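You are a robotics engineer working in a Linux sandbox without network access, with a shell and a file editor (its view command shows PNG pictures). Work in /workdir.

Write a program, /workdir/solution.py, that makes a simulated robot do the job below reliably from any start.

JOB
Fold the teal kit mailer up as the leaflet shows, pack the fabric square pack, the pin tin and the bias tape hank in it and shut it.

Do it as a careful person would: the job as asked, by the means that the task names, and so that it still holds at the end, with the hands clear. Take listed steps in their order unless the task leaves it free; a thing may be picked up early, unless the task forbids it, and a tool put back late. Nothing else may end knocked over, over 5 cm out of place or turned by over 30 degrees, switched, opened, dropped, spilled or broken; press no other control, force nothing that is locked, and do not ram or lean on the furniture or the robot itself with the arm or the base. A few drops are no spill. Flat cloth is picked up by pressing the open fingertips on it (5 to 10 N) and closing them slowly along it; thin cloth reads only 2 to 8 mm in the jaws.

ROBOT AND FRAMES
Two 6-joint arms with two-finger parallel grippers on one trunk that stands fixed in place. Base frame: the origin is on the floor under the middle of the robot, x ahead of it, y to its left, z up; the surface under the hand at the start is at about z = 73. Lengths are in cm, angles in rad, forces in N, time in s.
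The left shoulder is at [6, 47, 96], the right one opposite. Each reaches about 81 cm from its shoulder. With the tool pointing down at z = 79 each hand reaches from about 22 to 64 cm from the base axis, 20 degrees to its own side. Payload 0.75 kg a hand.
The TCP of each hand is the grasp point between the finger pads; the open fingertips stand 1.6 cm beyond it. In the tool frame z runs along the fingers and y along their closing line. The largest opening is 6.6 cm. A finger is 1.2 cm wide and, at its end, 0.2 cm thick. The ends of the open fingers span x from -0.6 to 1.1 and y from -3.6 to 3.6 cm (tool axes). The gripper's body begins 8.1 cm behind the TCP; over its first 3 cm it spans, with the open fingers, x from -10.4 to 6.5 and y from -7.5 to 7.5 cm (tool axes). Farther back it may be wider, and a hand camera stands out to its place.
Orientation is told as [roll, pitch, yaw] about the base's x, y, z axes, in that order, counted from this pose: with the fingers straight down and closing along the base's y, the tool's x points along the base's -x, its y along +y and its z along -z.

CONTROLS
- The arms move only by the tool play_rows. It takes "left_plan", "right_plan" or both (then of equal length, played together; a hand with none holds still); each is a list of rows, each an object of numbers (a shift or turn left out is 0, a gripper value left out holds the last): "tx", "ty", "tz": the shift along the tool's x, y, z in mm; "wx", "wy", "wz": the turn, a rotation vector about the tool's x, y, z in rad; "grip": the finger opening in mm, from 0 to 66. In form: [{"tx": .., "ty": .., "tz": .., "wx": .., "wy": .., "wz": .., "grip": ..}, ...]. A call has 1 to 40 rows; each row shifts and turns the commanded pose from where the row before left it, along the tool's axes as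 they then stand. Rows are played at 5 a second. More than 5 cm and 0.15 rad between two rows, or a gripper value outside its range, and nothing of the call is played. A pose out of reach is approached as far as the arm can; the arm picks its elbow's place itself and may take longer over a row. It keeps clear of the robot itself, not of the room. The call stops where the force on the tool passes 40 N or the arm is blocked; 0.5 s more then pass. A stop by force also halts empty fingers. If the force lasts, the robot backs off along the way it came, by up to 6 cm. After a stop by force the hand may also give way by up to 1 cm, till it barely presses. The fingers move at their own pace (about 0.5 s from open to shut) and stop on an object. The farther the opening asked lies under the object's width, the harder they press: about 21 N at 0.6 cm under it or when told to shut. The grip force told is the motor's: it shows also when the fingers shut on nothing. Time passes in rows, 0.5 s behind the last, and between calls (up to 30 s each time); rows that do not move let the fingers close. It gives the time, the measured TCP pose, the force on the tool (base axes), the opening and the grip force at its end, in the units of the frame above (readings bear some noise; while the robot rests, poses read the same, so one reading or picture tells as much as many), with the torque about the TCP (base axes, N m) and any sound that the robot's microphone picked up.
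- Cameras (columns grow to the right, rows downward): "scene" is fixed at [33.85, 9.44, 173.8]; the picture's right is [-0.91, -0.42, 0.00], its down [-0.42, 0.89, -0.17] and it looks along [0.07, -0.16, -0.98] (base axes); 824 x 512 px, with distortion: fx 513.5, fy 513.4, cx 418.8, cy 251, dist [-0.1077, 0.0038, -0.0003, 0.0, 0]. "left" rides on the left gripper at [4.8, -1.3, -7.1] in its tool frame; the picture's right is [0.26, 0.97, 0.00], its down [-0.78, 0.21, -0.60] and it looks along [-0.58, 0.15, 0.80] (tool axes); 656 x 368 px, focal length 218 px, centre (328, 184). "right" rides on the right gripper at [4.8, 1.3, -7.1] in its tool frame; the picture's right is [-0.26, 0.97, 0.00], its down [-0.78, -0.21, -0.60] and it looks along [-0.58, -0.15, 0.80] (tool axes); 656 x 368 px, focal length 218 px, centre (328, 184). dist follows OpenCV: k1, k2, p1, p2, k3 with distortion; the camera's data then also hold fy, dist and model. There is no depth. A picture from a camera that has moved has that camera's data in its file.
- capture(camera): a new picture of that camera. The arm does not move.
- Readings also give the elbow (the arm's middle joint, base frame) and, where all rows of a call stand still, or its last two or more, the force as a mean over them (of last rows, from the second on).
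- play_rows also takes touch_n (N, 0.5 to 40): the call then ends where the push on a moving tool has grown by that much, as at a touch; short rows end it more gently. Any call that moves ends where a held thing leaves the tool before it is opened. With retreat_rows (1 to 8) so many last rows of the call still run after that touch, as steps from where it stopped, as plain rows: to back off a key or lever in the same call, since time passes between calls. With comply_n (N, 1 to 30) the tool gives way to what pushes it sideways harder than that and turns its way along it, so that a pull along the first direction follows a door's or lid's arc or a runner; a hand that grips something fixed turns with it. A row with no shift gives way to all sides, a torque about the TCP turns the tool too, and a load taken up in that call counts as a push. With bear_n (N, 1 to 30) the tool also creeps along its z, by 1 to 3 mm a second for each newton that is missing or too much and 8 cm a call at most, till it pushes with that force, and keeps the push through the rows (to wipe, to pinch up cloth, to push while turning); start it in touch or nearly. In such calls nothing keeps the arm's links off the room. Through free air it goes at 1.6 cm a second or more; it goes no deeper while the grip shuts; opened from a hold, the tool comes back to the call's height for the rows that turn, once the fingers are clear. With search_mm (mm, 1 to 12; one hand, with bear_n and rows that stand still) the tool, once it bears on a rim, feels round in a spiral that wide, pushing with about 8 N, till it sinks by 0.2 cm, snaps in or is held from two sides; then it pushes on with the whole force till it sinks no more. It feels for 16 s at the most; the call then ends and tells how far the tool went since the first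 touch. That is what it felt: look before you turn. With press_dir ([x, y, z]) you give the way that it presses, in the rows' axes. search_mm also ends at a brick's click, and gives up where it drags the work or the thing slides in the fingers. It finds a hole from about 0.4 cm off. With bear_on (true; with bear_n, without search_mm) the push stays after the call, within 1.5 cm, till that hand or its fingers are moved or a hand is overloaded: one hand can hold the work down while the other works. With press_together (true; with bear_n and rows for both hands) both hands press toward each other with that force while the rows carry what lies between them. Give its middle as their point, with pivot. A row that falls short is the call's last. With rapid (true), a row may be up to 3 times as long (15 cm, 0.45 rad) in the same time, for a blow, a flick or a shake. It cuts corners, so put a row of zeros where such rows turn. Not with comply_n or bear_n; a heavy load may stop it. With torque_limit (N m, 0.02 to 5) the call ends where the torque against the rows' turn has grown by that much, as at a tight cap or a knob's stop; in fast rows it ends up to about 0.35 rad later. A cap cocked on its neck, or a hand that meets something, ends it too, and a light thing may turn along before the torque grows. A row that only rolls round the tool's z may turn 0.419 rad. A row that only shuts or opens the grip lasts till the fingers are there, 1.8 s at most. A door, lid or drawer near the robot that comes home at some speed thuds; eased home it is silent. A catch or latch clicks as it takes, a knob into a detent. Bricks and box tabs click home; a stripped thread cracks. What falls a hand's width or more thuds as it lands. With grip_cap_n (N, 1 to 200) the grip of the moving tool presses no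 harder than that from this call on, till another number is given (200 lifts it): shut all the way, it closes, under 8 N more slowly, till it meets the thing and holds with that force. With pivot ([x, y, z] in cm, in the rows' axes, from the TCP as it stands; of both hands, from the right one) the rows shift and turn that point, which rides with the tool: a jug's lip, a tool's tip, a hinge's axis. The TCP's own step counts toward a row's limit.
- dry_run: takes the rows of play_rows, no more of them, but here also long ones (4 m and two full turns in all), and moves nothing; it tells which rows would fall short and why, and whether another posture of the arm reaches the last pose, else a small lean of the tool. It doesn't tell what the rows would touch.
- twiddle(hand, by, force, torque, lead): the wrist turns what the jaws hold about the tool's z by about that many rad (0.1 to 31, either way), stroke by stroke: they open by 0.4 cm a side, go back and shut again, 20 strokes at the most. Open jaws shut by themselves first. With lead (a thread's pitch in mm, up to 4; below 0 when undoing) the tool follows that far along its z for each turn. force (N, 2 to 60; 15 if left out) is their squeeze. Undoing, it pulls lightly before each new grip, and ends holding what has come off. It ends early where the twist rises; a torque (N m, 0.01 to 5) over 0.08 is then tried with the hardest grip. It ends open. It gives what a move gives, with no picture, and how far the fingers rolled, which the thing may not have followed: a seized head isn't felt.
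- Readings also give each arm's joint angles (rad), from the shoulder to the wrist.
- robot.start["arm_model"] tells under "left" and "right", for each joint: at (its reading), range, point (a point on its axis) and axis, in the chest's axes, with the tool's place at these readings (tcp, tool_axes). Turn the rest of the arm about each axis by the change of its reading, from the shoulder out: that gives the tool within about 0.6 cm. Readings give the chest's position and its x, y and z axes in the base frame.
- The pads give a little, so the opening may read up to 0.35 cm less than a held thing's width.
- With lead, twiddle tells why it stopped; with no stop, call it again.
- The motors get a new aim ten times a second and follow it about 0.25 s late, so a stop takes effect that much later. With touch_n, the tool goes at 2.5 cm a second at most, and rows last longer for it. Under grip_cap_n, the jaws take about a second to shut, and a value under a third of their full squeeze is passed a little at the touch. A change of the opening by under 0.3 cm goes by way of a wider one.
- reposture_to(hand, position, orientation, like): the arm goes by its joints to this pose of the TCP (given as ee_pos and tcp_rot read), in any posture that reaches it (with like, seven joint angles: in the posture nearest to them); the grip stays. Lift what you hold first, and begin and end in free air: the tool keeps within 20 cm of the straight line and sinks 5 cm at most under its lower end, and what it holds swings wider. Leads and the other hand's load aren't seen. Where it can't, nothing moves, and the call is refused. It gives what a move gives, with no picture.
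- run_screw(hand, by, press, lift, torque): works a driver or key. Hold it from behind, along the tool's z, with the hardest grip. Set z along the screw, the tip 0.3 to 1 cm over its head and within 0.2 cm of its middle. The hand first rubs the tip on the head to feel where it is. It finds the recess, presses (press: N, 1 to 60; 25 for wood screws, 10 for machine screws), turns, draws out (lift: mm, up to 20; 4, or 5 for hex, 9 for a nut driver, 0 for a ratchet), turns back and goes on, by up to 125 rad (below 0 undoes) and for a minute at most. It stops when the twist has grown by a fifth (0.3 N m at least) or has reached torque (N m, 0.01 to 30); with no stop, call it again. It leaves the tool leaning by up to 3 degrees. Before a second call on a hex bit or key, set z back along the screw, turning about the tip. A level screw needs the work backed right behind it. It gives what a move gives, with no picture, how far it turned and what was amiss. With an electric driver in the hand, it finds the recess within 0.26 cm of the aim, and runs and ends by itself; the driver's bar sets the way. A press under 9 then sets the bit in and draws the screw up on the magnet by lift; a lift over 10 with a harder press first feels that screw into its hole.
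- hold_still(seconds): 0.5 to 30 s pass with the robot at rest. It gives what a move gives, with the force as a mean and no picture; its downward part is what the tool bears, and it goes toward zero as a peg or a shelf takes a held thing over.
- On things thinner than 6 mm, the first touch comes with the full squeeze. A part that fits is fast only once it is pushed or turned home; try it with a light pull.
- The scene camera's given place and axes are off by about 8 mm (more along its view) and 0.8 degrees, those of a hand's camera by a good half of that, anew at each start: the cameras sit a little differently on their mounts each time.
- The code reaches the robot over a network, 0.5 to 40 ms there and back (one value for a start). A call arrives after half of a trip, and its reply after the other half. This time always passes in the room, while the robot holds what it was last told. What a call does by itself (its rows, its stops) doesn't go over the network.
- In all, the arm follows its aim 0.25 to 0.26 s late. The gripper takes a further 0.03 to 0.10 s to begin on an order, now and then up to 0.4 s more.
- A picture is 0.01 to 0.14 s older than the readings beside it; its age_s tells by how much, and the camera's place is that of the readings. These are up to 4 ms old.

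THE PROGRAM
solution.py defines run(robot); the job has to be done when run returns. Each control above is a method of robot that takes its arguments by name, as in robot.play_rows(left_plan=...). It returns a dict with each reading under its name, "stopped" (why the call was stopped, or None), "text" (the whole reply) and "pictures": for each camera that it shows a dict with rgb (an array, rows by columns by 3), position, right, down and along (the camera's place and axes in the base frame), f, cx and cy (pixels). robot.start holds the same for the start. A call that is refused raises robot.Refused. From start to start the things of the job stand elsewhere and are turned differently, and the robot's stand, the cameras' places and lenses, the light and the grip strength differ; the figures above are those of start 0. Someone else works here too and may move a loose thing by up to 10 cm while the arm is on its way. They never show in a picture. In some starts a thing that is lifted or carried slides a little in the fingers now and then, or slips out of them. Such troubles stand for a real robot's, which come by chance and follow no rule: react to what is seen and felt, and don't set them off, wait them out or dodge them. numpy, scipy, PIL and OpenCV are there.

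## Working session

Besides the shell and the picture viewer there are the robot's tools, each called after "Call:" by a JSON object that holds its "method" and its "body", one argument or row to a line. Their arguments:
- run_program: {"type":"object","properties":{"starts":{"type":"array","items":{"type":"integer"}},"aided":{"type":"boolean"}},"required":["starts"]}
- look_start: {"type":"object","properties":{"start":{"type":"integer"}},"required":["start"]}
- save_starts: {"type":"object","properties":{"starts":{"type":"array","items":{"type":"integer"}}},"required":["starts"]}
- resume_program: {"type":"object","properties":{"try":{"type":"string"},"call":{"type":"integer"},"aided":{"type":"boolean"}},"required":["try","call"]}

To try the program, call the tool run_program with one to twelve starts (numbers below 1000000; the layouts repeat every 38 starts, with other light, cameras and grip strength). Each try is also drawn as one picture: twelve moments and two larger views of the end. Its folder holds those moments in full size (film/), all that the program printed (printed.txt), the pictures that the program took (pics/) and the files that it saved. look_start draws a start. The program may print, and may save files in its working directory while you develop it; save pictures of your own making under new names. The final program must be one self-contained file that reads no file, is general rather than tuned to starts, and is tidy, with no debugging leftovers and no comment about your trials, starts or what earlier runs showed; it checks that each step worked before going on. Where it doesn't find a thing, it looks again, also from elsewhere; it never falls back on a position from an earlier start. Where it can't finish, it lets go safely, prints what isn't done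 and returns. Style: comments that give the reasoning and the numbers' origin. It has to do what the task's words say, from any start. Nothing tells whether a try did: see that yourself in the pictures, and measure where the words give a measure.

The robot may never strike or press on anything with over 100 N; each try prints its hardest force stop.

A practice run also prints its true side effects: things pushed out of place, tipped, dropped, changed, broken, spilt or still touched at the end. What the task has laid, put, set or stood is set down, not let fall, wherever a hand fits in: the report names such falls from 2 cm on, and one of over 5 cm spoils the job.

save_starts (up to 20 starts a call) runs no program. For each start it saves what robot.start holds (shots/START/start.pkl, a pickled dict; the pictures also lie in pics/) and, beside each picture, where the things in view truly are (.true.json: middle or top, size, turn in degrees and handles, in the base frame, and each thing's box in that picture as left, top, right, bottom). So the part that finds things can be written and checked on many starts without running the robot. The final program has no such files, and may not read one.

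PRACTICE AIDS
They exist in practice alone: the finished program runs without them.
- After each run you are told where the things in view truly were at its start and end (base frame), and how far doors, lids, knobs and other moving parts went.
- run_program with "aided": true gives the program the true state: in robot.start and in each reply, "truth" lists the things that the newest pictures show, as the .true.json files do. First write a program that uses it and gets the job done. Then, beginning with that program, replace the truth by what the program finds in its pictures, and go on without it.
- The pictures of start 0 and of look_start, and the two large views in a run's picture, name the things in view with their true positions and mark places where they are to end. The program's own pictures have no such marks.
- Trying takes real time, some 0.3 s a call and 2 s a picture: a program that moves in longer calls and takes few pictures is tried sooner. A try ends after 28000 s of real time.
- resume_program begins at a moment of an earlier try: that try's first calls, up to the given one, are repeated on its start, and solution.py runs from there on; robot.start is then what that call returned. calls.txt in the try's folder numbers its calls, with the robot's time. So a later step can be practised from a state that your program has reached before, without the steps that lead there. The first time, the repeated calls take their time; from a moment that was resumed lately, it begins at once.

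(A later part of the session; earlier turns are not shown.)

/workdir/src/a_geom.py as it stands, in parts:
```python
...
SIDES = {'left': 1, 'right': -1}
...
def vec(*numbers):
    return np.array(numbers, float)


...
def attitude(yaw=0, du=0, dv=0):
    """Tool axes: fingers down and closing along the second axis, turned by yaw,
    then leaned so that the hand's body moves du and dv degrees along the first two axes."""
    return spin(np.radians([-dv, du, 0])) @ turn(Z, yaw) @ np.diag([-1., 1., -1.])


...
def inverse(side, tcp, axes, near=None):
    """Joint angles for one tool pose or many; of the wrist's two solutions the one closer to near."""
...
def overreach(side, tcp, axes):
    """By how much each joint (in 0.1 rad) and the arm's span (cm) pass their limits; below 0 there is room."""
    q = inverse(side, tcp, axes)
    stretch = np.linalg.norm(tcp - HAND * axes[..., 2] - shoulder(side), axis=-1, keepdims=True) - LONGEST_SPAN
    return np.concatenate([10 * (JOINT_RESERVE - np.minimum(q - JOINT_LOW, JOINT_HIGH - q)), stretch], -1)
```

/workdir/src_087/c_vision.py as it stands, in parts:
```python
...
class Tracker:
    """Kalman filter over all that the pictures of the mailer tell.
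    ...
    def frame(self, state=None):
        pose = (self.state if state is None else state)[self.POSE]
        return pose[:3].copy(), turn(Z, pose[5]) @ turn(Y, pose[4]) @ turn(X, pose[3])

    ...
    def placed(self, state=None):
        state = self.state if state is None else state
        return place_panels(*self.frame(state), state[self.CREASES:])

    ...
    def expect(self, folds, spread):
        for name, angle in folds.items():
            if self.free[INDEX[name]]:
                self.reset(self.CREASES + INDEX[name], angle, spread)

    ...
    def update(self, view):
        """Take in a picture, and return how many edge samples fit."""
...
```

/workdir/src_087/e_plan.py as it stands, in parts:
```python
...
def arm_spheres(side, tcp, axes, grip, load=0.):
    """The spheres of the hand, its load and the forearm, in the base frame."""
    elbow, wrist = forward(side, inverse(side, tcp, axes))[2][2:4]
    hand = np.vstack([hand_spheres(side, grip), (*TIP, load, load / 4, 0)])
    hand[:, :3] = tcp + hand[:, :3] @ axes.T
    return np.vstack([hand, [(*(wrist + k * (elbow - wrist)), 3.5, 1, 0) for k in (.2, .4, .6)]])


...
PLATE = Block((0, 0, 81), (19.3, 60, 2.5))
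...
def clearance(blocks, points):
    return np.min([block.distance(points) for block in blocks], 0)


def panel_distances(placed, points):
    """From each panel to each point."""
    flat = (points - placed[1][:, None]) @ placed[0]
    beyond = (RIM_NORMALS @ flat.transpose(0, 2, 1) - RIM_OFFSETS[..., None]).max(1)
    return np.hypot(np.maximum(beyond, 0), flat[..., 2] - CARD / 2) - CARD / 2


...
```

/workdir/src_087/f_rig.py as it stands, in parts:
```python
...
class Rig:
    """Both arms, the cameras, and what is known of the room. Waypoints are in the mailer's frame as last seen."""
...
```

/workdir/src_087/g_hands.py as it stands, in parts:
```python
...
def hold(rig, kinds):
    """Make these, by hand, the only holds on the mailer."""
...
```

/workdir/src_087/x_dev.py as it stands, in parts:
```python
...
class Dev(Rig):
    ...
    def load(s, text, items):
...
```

View /workdir/tmp/m1.png

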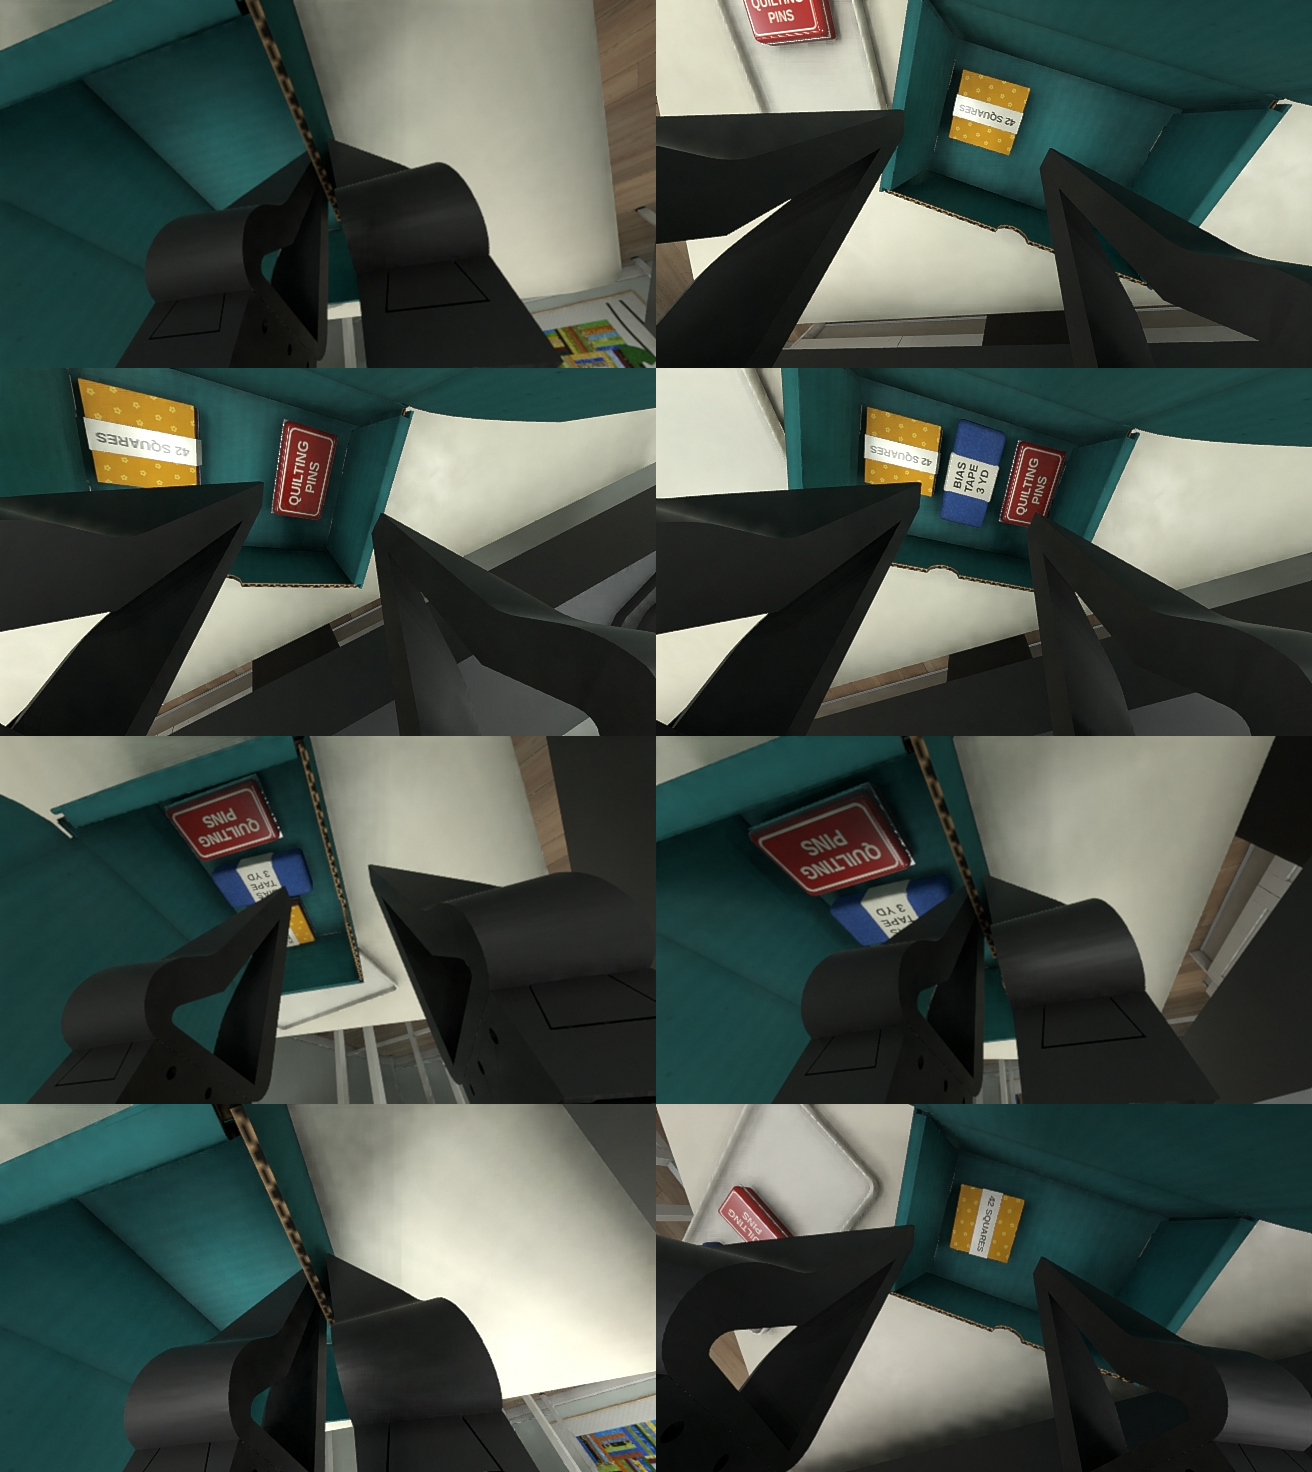

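View /workdir/tmp/m2.png

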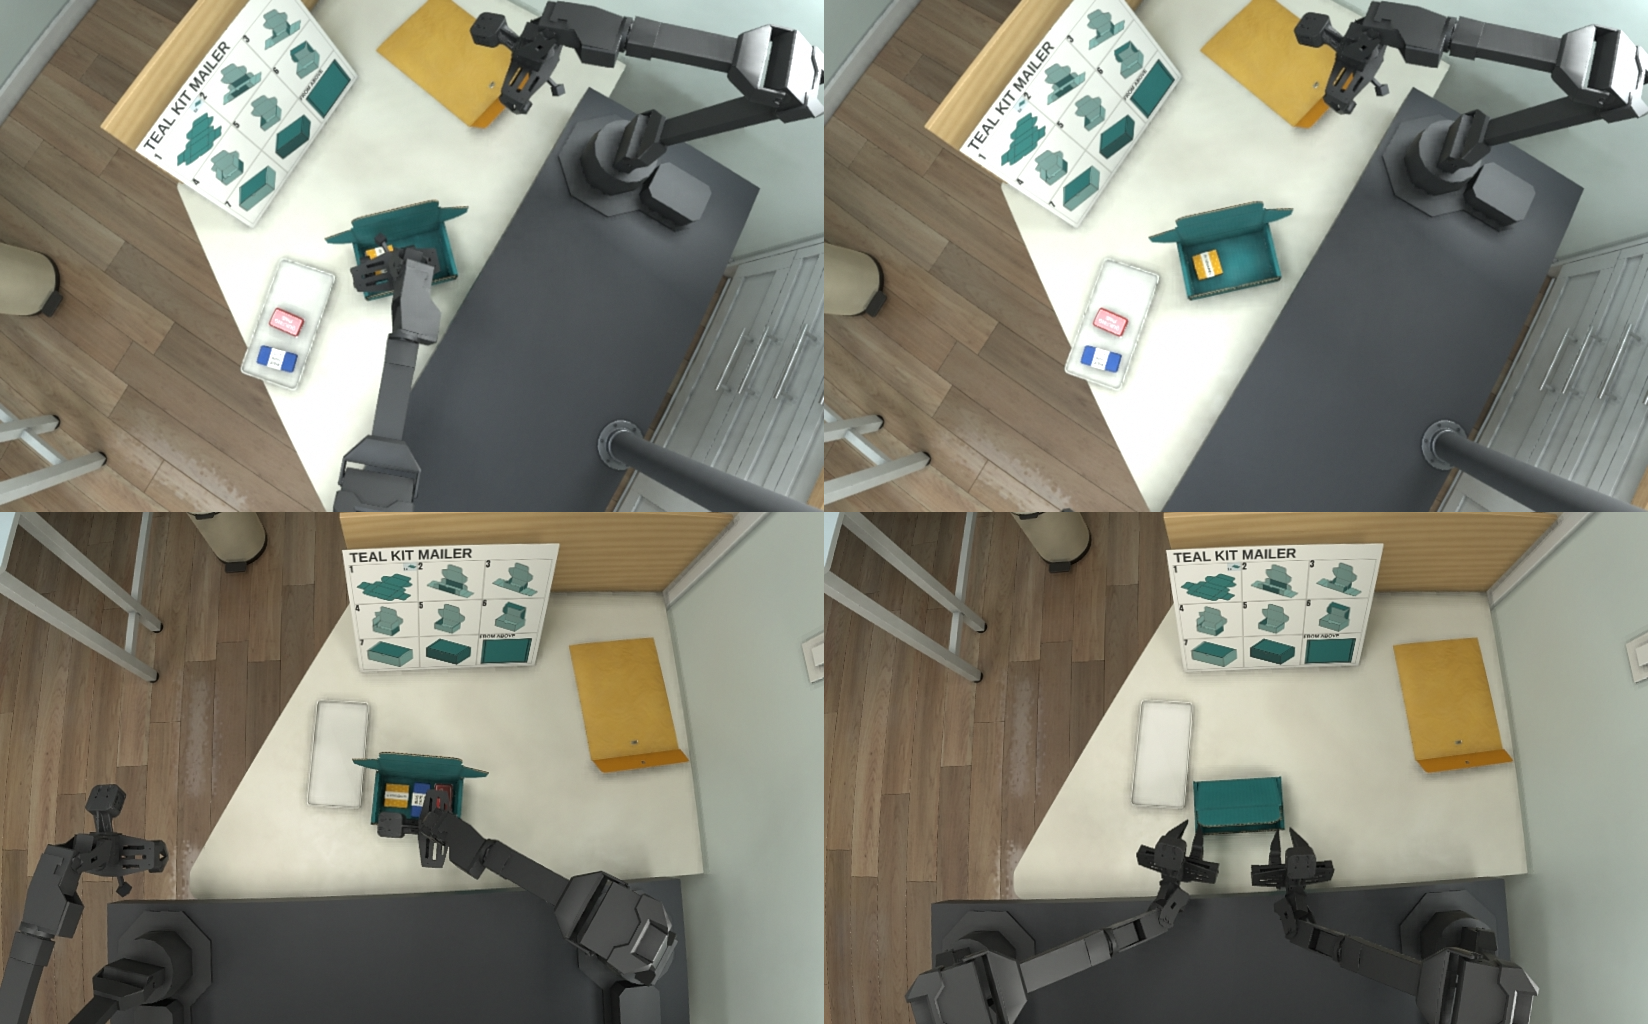

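```bash
cd /workdir; ls shots | head -50 | tr '\n' ' '; grep -n "def overreach" -A22 src/a_geom.py src/b_model.py | cut -c1-170; grep -n "PLACE\|def expect\|def pose\|def angles\|def frame" src/c_vision.py src/b_model.py | head -20
cat > tmp/rep191.py <<'E'
import sys,pickle,glob
sys.path.insert(0,'/workdir')
import numpy as np
np.set_printoptions(precision=1,suppress=True,linewidth=200)
src=''.join(open(f).read() for f in sorted(glob.glob('/workdir/src/[a-w]_*.py')))
exec(src)
class R: 
    start=pickle.load(open(sorted(glob.glob('/workdir/shots/*/start.pkl'))[0],'rb'))
class Stop(Exception): pass
def make(pose):
    rig=Rig(R()); rig.nearest=24
    rig.tracker.state[Tracker.PLACE]=pose
    d={'back':88,'front':89,'lid':0}
    for s in SIDES: d.update({f'{s} outer':90,f'{s} top':90,f'{s} inner':90,f'{s} back ear':90,f'{s} front ear':90})
    rig.tracker.expect(d,1)
    for side in SIDES:
        a=rig.arms[side]; a.read=a.goal=a.aim=inverse(side,vec(28,43*SIDES[side],96),attitude())
    return rig
def show(rig,side,*ways,**kw):
    o,b=rig.tracker.frame()
    for w in ways:
        tcp,ax=o+b@w.tcp(),b@w.axes
        sp=arm_spheres(side,tcp,ax,w.grip)
        print(side,o+b@w.point,'z',ax[:,2]*10,'q',inverse(side,tcp,ax)*10,'over %.1f plate %.1f card %.1f'%(overreach(side,tcp,ax).max(),(clearance([PLATE],sp[:,:3])-sp[:,3]).min(),(panel_distances(rig.tracker.placed(),sp[:,:3])-sp[:,3]).min()))
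    raise Stop
if __name__=='__main__':
    rig=make((31.9,-9.5,-46)); rig.move=partial(show,rig)
    try: hold(rig,{'right':'handle'})
    except Stop: pass
E
python tmp/rep191.py
```

```text
0 1 10 11 12 13 14 15 16 17 18 19 2 20 21 22 23 24 25 26 27 28 29 3 30 31 32 33 34 35 36 37 4 5 6 7 8 9 src/a_geom.py:133:def overreach(side, tcp, axes):
src/a_geom.py-134-    """By how much each joint (in 0.1 rad) and the arm's span (cm) pass their limits; below 0 there is room."""
src/a_geom.py-135-    q = inverse(side, tcp, axes)
src/a_geom.py-136-    stretch = np.linalg.norm(tcp - HAND * axes[..., 2] - shoulder(side), axis=-1, keepdims=True) - LONGEST_SPAN
src/a_geom.py-137-    return np.concatenate([10 * (JOINT_RESERVE - np.minimum(q - JOINT_LOW, JOINT_HIGH - q)), stretch], -1)
src/a_geom.py-138-
src/a_geom.py-139-
src/c_vision.py:76:    PLACE = [36, 37, 41]    # of these, the three that change as it slides
src/c_vision.py:90:    def frame(self, state=None):
src/c_vision.py:94:    def pose(self):
src/c_vision.py:95:        return self.state[self.PLACE]
src/c_vision.py:100:    def angles(self):
src/c_vision.py:112:    def expect(self, folds, spread):
src/c_vision.py:123:        self.cov[self.PLACE, self.PLACE] += np.square([slip, slip, 5 * slip])
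src/c_vision.py:256:            state[self.PLACE[2]] = yaw
src/c_vision.py:265:        for i, value, spread in zip(self.PLACE, best[1:], (1.5, 1.5, 4.)):
right [ 27.6 -43.   96.1] z [ -0.   0. -10.] q [ 1.8 -4.1 22.6  0.  12.9  1.8] over -7.1 plate 15.1 card 16.5
right [ 27.6 -43.   97.7] z [ -0.   0. -10.] q [ 1.8 -4.2 22.2  0.  13.5  1.8] over -7.2 plate 16.4 card 17.1
right [ 27.6 -43.   99.3] z [  0.1  -0.  -10. ] q [ 1.8 -4.4 21.8 -0.  14.   1.5] over -6.7 plate 17.8 card 17.3
right [ 27.5 -42.5  99.5] z [  0.2  -0.  -10. ] q [ 2.1 -4.5 21.7 -0.1 14.   1.2] over -6.7 plate 17.9 card 17.0
right [ 27.  -40.2  94.5] z [  0.3  -0.  -10. ] q [ 3.2 -4.1 23.1 -0.1 12.1  1.8] over -6.6 plate 13.1 card 13.2
right [ 26.5 -37.9  89.5] z [  0.4   0.  -10. ] q [ 4.3 -3.2 24.3 -0.2 10.   2.5] over -5.4 plate 8.8 card 10.5
right [ 26.  -35.5  84.5] z [  0.4   0.  -10. ] q [ 5.3 -1.7 25.  -0.3  7.7  3.1] over -4.2 plate 5.5 card 6.9
right [ 23.6 -33.   83.2] z [  0.5   0.1 -10. ] q [ 6.9 -1.5 25.4 -0.4  7.   4.2] over -3.5 plate 2.7 card 5.0
right [ 20.6 -30.3  83.5] z [  0.6   0.2 -10. ] q [ 8.8 -1.8 25.5 -0.5  7.2  5.7] over -3.7 plate 0.3 card 4.5
right [ 18.2 -27.3  83.5] z [  0.7   0.2 -10. ] q [10.5 -1.5 25.2 -0.7  7.2  7. ] over -3.7 plate 0.0 card 3.4
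right [ 18.3 -23.3  83.5] z [  0.8   0.3 -10. ] q [11.3 -0.5 24.1 -0.8  7.2  7.3] over -3.7 plate 0.0 card 2.7
right [ 18.6 -19.3  83.6] z [  0.8   0.4 -10. ] q [11.8  0.5 22.8 -0.9  7.4  7.3] over -3.9 plate 0.1 card 3.9
right [ 20.6 -15.9  84.8] z [ 0.9  0.5 -9.9] q [11.6  1.2 21.3 -0.9  8.1  6.6] over -4.6 plate 1.6 card 4.3
right [ 22.6 -12.4  86.2] z [ 0.9  0.6 -9.9] q [11.5  2.  19.6 -0.8  8.9  5.8] over -5.4 plate 3.4 card 3.4
right [24.6 -9.  87.7] z [ 1.   0.7 -9.9] q [11.4  2.7 17.9 -0.7  9.7  5. ] over -6.2 plate 5.6 card 4.3
right [25.  -8.3 86.7] z [ 1.   0.9 -9.9] q [11.4  3.1 17.8 -0.7  9.4  4.4] over -5.9 plate 5.1 card 4.3
right [25.1 -8.2 85.2] z [ 1.   1.  -9.9] q [11.3  3.3 18.  -0.6  8.8  4. ] over -5.3 plate 4.2 card 4.1
right [25.2 -8.1 83.6] z [ 1.   1.  -9.9] q [11.3  3.6 18.1 -0.7  8.4  4.1] over -4.9 plate 3.5 card 4.1
right [25.3 -8.1 82. ] z [ 1.   1.  -9.9] q [11.3  4.  18.2 -0.7  8.   4.1] over -4.5 plate 2.8 card 2.5
```

```bash
cd /workdir; cat > tmp/edges.py <<'E'
import glob,re,numpy as np
for d in sorted(glob.glob('/workdir/runs/08[0-6]_*')):
    try: L=open(d+'/log.txt').read().split('\n')
    except Exception: continue
    box=None; it={}; lid=None; rel={}; wings={}
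    for l in L:
        m=re.findall(r'\|([-\d.,]+)\|',l)
        if m: box=np.array(list(map(float,m[-1].split(','))))
        for k,v in re.findall(r'(PT|FSP|BTH)<([-\d.,]+)>',l):
            it[k]=np.array(list(map(float,v.split(','))))
            if box is not None:
                a=np.radians(box[2]); x=it[k][:2]-box[:2]; u=x[0]*np.cos(a)+x[1]*np.sin(a); w=-x[0]*np.sin(a)+x[1]*np.cos(a)
                if abs(u)<5 and abs(w)<8 and it[k][2]<75.5: rel.setdefault(k,[]).append((u,w,(it[k][3]-box[2]+45)%90-45))
        m=re.findall(r'\bL=(\d+)',l)
        if m: lid=m[-1]
        for k,v in re.findall(r'\b(LW|RW)=(\d+)',l): wings[k]=v
    o=''
    for k,(a,b) in {'FSP':(5.1,5.1),'PT':(6.6,4),'BTH':(7.8,3.8)}.items():
        if k in rel:
            u,w,y=np.median(rel[k][-5:],0); h=b/2*np.cos(np.radians(y))+a/2*abs(np.sin(np.radians(y)))
            o+=f'{k} u{u:5.1f} v{w:5.1f} y{y:4.0f} edge{abs(w)+h:4.1f} | '
    if o: print(d[-13:],o,'lid',lid,wings)
E
python tmp/edges.py
```

```text
ns/080_start0 FSP u  0.5 v -0.9 y   1 edge 3.5 | PT u  1.3 v  5.1 y   2 edge 7.2 |  lid 96 {'RW': '88', 'LW': '88'}
ns/080_start1 FSP u -2.1 v -1.6 y  -2 edge 4.3 | PT u  2.1 v  5.8 y   0 edge 7.8 | BTH u -0.3 v -6.5 y   0 edge 8.4 |  lid 41 {'RW': '88', 'LW': '87'}
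s/080_start12 FSP u -0.6 v -0.5 y  -2 edge 3.1 | PT u -2.2 v  5.7 y   0 edge 7.7 | BTH u -1.1 v -5.9 y  -8 edge 8.4 |  lid 88 {'RW': '88', 'LW': '88'}
s/080_start33 FSP u  0.8 v -0.4 y  -4 edge 3.2 | PT u  0.7 v  5.3 y   1 edge 7.3 | BTH u  0.1 v -5.9 y  -2 edge 8.0 |  lid 86 {'RW': '88', 'LW': '89'}
ns/081_start0 FSP u  0.2 v  5.0 y   2 edge 7.7 | PT u  0.6 v  0.4 y   0 edge 2.4 | BTH u  0.3 v -5.7 y  -4 edge 7.9 |  lid 98 {'RW': '88', 'LW': '88'}
s/081_start13 FSP u  0.5 v  5.1 y   3 edge 7.8 | PT u  1.5 v  0.2 y  -5 edge 2.5 | BTH u  1.0 v -5.9 y  -4 edge 8.0 |  lid 92 {'RW': '88', 'LW': '88'}
s/081_start18 FSP u  0.5 v  5.0 y   3 edge 7.7 | PT u  1.1 v  0.0 y  -4 edge 2.2 | BTH u  0.5 v -5.5 y  -4 edge 7.7 |  lid 97 {'RW': '88', 'LW': '88'}
ns/081_start2 FSP u  1.5 v  4.8 y   3 edge 7.5 | PT u  1.6 v -0.8 y  -1 edge 2.8 | BTH u  0.9 v -5.2 y  -4 edge 7.4 |  lid 84 {'RW': '88', 'LW': '88'}
s/081_start22 FSP u  1.1 v  5.3 y   1 edge 7.8 | PT u  1.5 v  0.3 y   0 edge 2.3 | BTH u  0.7 v -6.1 y   0 edge 8.0 |  lid 94 {'RW': '88', 'LW': '88'}
s/081_start33 FSP u  0.8 v  5.1 y   0 edge 7.6 | PT u  1.2 v -0.0 y  -3 edge 2.2 | BTH u  0.2 v -5.8 y  -5 edge 8.0 |  lid 83 {'RW': '88', 'LW': '88'}
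ns/081_start5 FSP u  1.4 v  5.2 y   0 edge 7.8 | PT u  1.1 v -0.1 y -10 edge 2.7 | BTH u  0.3 v -5.8 y  -6 edge 8.1 |  lid 22 {'RW': '80', 'LW': '81'}
s/082_start59 FSP u  0.9 v  4.9 y   0 edge 7.5 | PT u  1.1 v  0.2 y  -3 edge 2.4 | BTH u  0.3 v -5.0 y  -3 edge 7.1 |  lid 83 {'RW': '88', 'LW': '88'}
s/082_start66 FSP u  0.8 v  5.0 y   0 edge 7.5 | PT u  0.8 v  0.3 y  -3 edge 2.5 | BTH u  0.7 v -5.4 y  -3 edge 7.5 |  lid 84 {'RW': '88', 'LW': '88'}
s/082_start68 FSP u  0.7 v  4.7 y   0 edge 7.3 | PT u  1.2 v  0.1 y   0 edge 2.1 | BTH u  1.4 v -5.2 y  -4 edge 7.4 |  lid 82 {'RW': '88', 'LW': '88'}
s/082_start75 FSP u  0.5 v  5.3 y   7 edge 8.1 | PT u  1.8 v -0.3 y   0 edge 2.3 | BTH u  0.8 v -5.5 y  -3 edge 7.6 |  lid 90 {'RW': '88', 'LW': '88'}
/083_start104 FSP u  1.1 v  5.0 y   1 edge 7.6 | PT u  1.0 v  0.2 y  -3 edge 2.4 | BTH u  0.7 v -5.3 y  -3 edge 7.4 |  lid 85 {'RW': '88', 'LW': '89'}
s/083_start39 FSP u  1.4 v  5.0 y   1 edge 7.6 | PT u  1.5 v  0.2 y  -4 edge 2.4 | BTH u  1.3 v -5.3 y  -3 edge 7.4 |  lid 84 {'RW': '88', 'LW': '88'}
s/083_start47 FSP u  0.4 v  5.8 y  -3 edge 8.5 | PT u  0.5 v  0.5 y  -7 edge 2.8 | BTH u  0.9 v -4.9 y  -4 edge 7.0 |  lid 23 {'RW': '80', 'LW': '54'}
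s/083_start49 FSP u  1.1 v  5.4 y   0 edge 7.9 | PT u  1.1 v  0.8 y  -1 edge 2.9 | BTH u  1.2 v -4.6 y  -3 edge 6.7 |  lid 96 {'RW': '88', 'LW': '88'}
s/083_start64 FSP u  1.1 v  5.5 y   0 edge 8.0 | PT u  0.7 v  0.8 y   0 edge 2.8 | BTH u  1.0 v -4.0 y  -2 edge 6.1 |  lid 94 {'RW': '88', 'LW': '88'}
s/083_start70 FSP u  1.2 v  5.0 y   3 edge 7.7 | PT u  1.0 v  0.1 y  -3 edge 2.2 | BTH u  1.0 v -5.3 y  -4 edge 7.5 |  lid 87 {'RW': '88', 'LW': '88'}
s/083_start73 FSP u -0.1 v  5.2 y   4 edge 7.9 | PT u -2.1 v -0.2 y   1 edge 2.2 | BTH u  0.9 v -6.1 y  -3 edge 8.2 |  lid 66 {'RW': '88', 'LW': '88'}
/084_start117 FSP u  0.7 v  5.4 y   1 edge 8.0 | PT u  1.8 v  0.8 y   1 edge 2.8 | BTH u  0.9 v -4.9 y  -2 edge 7.0 |  lid 80 {'RW': '89', 'LW': '89'}
/084_start119 FSP u  0.6 v  5.4 y   0 edge 8.0 | PT u  0.9 v  0.2 y  -3 edge 2.4 | BTH u  1.1 v -5.6 y  -8 edge 8.0 |  lid 87 {'RW': '89', 'LW': '90'}
/084_start121 FSP u  0.1 v  5.0 y   2 edge 7.6 | PT u  0.7 v -0.1 y  -3 edge 2.2 | BTH u  0.6 v -5.4 y  -3 edge 7.5 |  lid 88 {'RW': '89', 'LW': '89'}
/084_start124 FSP u  1.1 v  4.9 y   1 edge 7.4 | PT u  1.2 v -0.2 y  -2 edge 2.3 | BTH u  1.0 v -5.6 y  -5 edge 7.8 |  lid 88 {'RW': '89', 'LW': '89'}
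/084_start128 FSP u  1.0 v  3.9 y   1 edge 6.5 | PT u  1.1 v -1.4 y   0 edge 3.4 |  lid 5 {'RW': '4'}
/084_start130 FSP u  1.0 v  5.0 y  -1 edge 7.6 | PT u  1.0 v -0.1 y  -3 edge 2.2 | BTH u  0.9 v -5.6 y  -4 edge 7.7 |  lid 87 {'RW': '89', 'LW': '89'}
/084_start133 FSP u  1.0 v  4.5 y  -1 edge 7.1 | PT u  1.1 v -0.7 y  -5 edge 3.0 | BTH u  1.0 v -5.6 y  -6 edge 8.0 |  lid 88 {'RW': '89', 'LW': '89'}
/084_start137 FSP u  1.1 v  5.3 y   0 edge 7.9 | PT u  0.9 v  0.4 y   0 edge 2.4 | BTH u  1.0 v -5.3 y  -3 edge 7.4 |  lid 87 {'RW': '89', 'LW': '88'}
/084_start138 FSP u  0.2 v  5.0 y   1 edge 7.6 | PT u  0.5 v  0.1 y   2 edge 2.2 | BTH u  0.1 v -5.0 y  -3 edge 7.1 |  lid 88 {'RW': '89', 'LW': '52'}
/084_start141 FSP u  0.8 v  5.3 y  -3 edge 8.0 | PT u  1.4 v  0.5 y  -7 edge 2.9 | BTH u  0.6 v -4.8 y  -4 edge 7.0 |  lid 87 {'RW': '89', 'LW': '89'}
/084_start143 FSP u  0.7 v  5.7 y   1 edge 8.3 | PT u  1.6 v  1.2 y   1 edge 3.2 | BTH u  0.9 v -4.8 y  -1 edge 6.8 |  lid 90 {'RW': '55', 'LW': '53'}
/084_start148 FSP u  0.9 v  5.3 y   0 edge 7.8 | PT u  0.9 v  0.1 y  -2 edge 2.3 | BTH u  0.9 v -5.3 y  -4 edge 7.5 |  lid 88 {'RW': '89', 'LW': '89'}
/085_start152 FSP u -1.1 v  5.3 y   3 edge 8.0 | PT u -0.3 v -4.2 y -12 edge 6.8 | BTH u -0.1 v  0.5 y  -1 edge 2.5 |  lid 22 {'RW': '80', 'LW': '56'}
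/085_start154 FSP u  0.7 v  5.1 y   0 edge 7.7 | PT u  2.0 v -5.7 y   1 edge 7.7 | BTH u  0.3 v -1.0 y  -2 edge 3.0 |  lid 81 {'RW': '89', 'LW': '89'}
/085_start161 FSP u  0.5 v  5.0 y   6 edge 7.8 | PT u  1.3 v -6.0 y   0 edge 8.0 | BTH u  0.9 v -0.7 y   0 edge 2.6 |  lid 88 {'RW': '89', 'LW': '89'}
/085_start163 FSP u  0.1 v  5.8 y  -3 edge 8.5 | PT u  0.3 v -5.0 y -12 edge 7.6 | BTH u -0.4 v -0.5 y  -4 edge 2.7 |  lid 25 {'RW': '84', 'LW': '82'}
/085_start165 FSP u  0.7 v  5.0 y   2 edge 7.7 | PT u  1.5 v -5.9 y   2 edge 8.0 | BTH u  0.9 v -0.9 y  -2 edge 3.0 |  lid 87 {'RW': '89', 'LW': '89'}
/085_start172 FSP u  1.2 v  4.7 y   2 edge 7.3 | PT u  1.0 v -5.6 y   1 edge 7.7 | BTH u  0.9 v -0.3 y   0 edge 2.2 |  lid 88 {'RW': '89', 'LW': '89'}
/085_start173 FSP u  0.8 v  5.0 y   1 edge 7.6 | PT u  0.8 v -5.3 y   0 edge 7.3 | BTH u  0.8 v -0.3 y   1 edge 2.2 |  lid 87 {'RW': '88', 'LW': '89'}
/085_start180 FSP u  1.0 v  5.0 y   2 edge 7.7 | PT u  1.2 v -5.0 y  -2 edge 7.1 | BTH u  0.7 v -0.9 y   1 edge 2.8 |  lid 81 {'RW': '89', 'LW': '89'}
/085_start182 FSP u  1.0 v  4.8 y   1 edge 7.4 | PT u  1.2 v -6.3 y   1 edge 8.4 | BTH u  0.6 v -0.9 y   1 edge 2.9 |  lid 81 {'RW': '89', 'LW': '89'}
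/085_start185 FSP u -0.1 v  4.9 y   2 edge 7.6 | PT u  1.7 v -5.8 y   0 edge 7.8 | BTH u  0.3 v -1.4 y  -6 edge 3.7 |  lid 27 {'RW': '82', 'LW': '82'}
/085_start189 FSP u  0.5 v  5.0 y   1 edge 7.6 | PT u  1.5 v -5.8 y  -5 edge 8.1 | BTH u  1.2 v -0.4 y   0 edge 2.3 |  lid 87 {'RW': '88', 'LW': '89'}
/086_start163 FSP u  0.5 v  5.1 y   3 edge 7.8 | PT u  0.9 v -5.6 y  -1 edge 7.7 | BTH u  0.8 v -0.6 y   1 edge 2.6 |  lid 88 {'RW': '88', 'LW': '89'}
```

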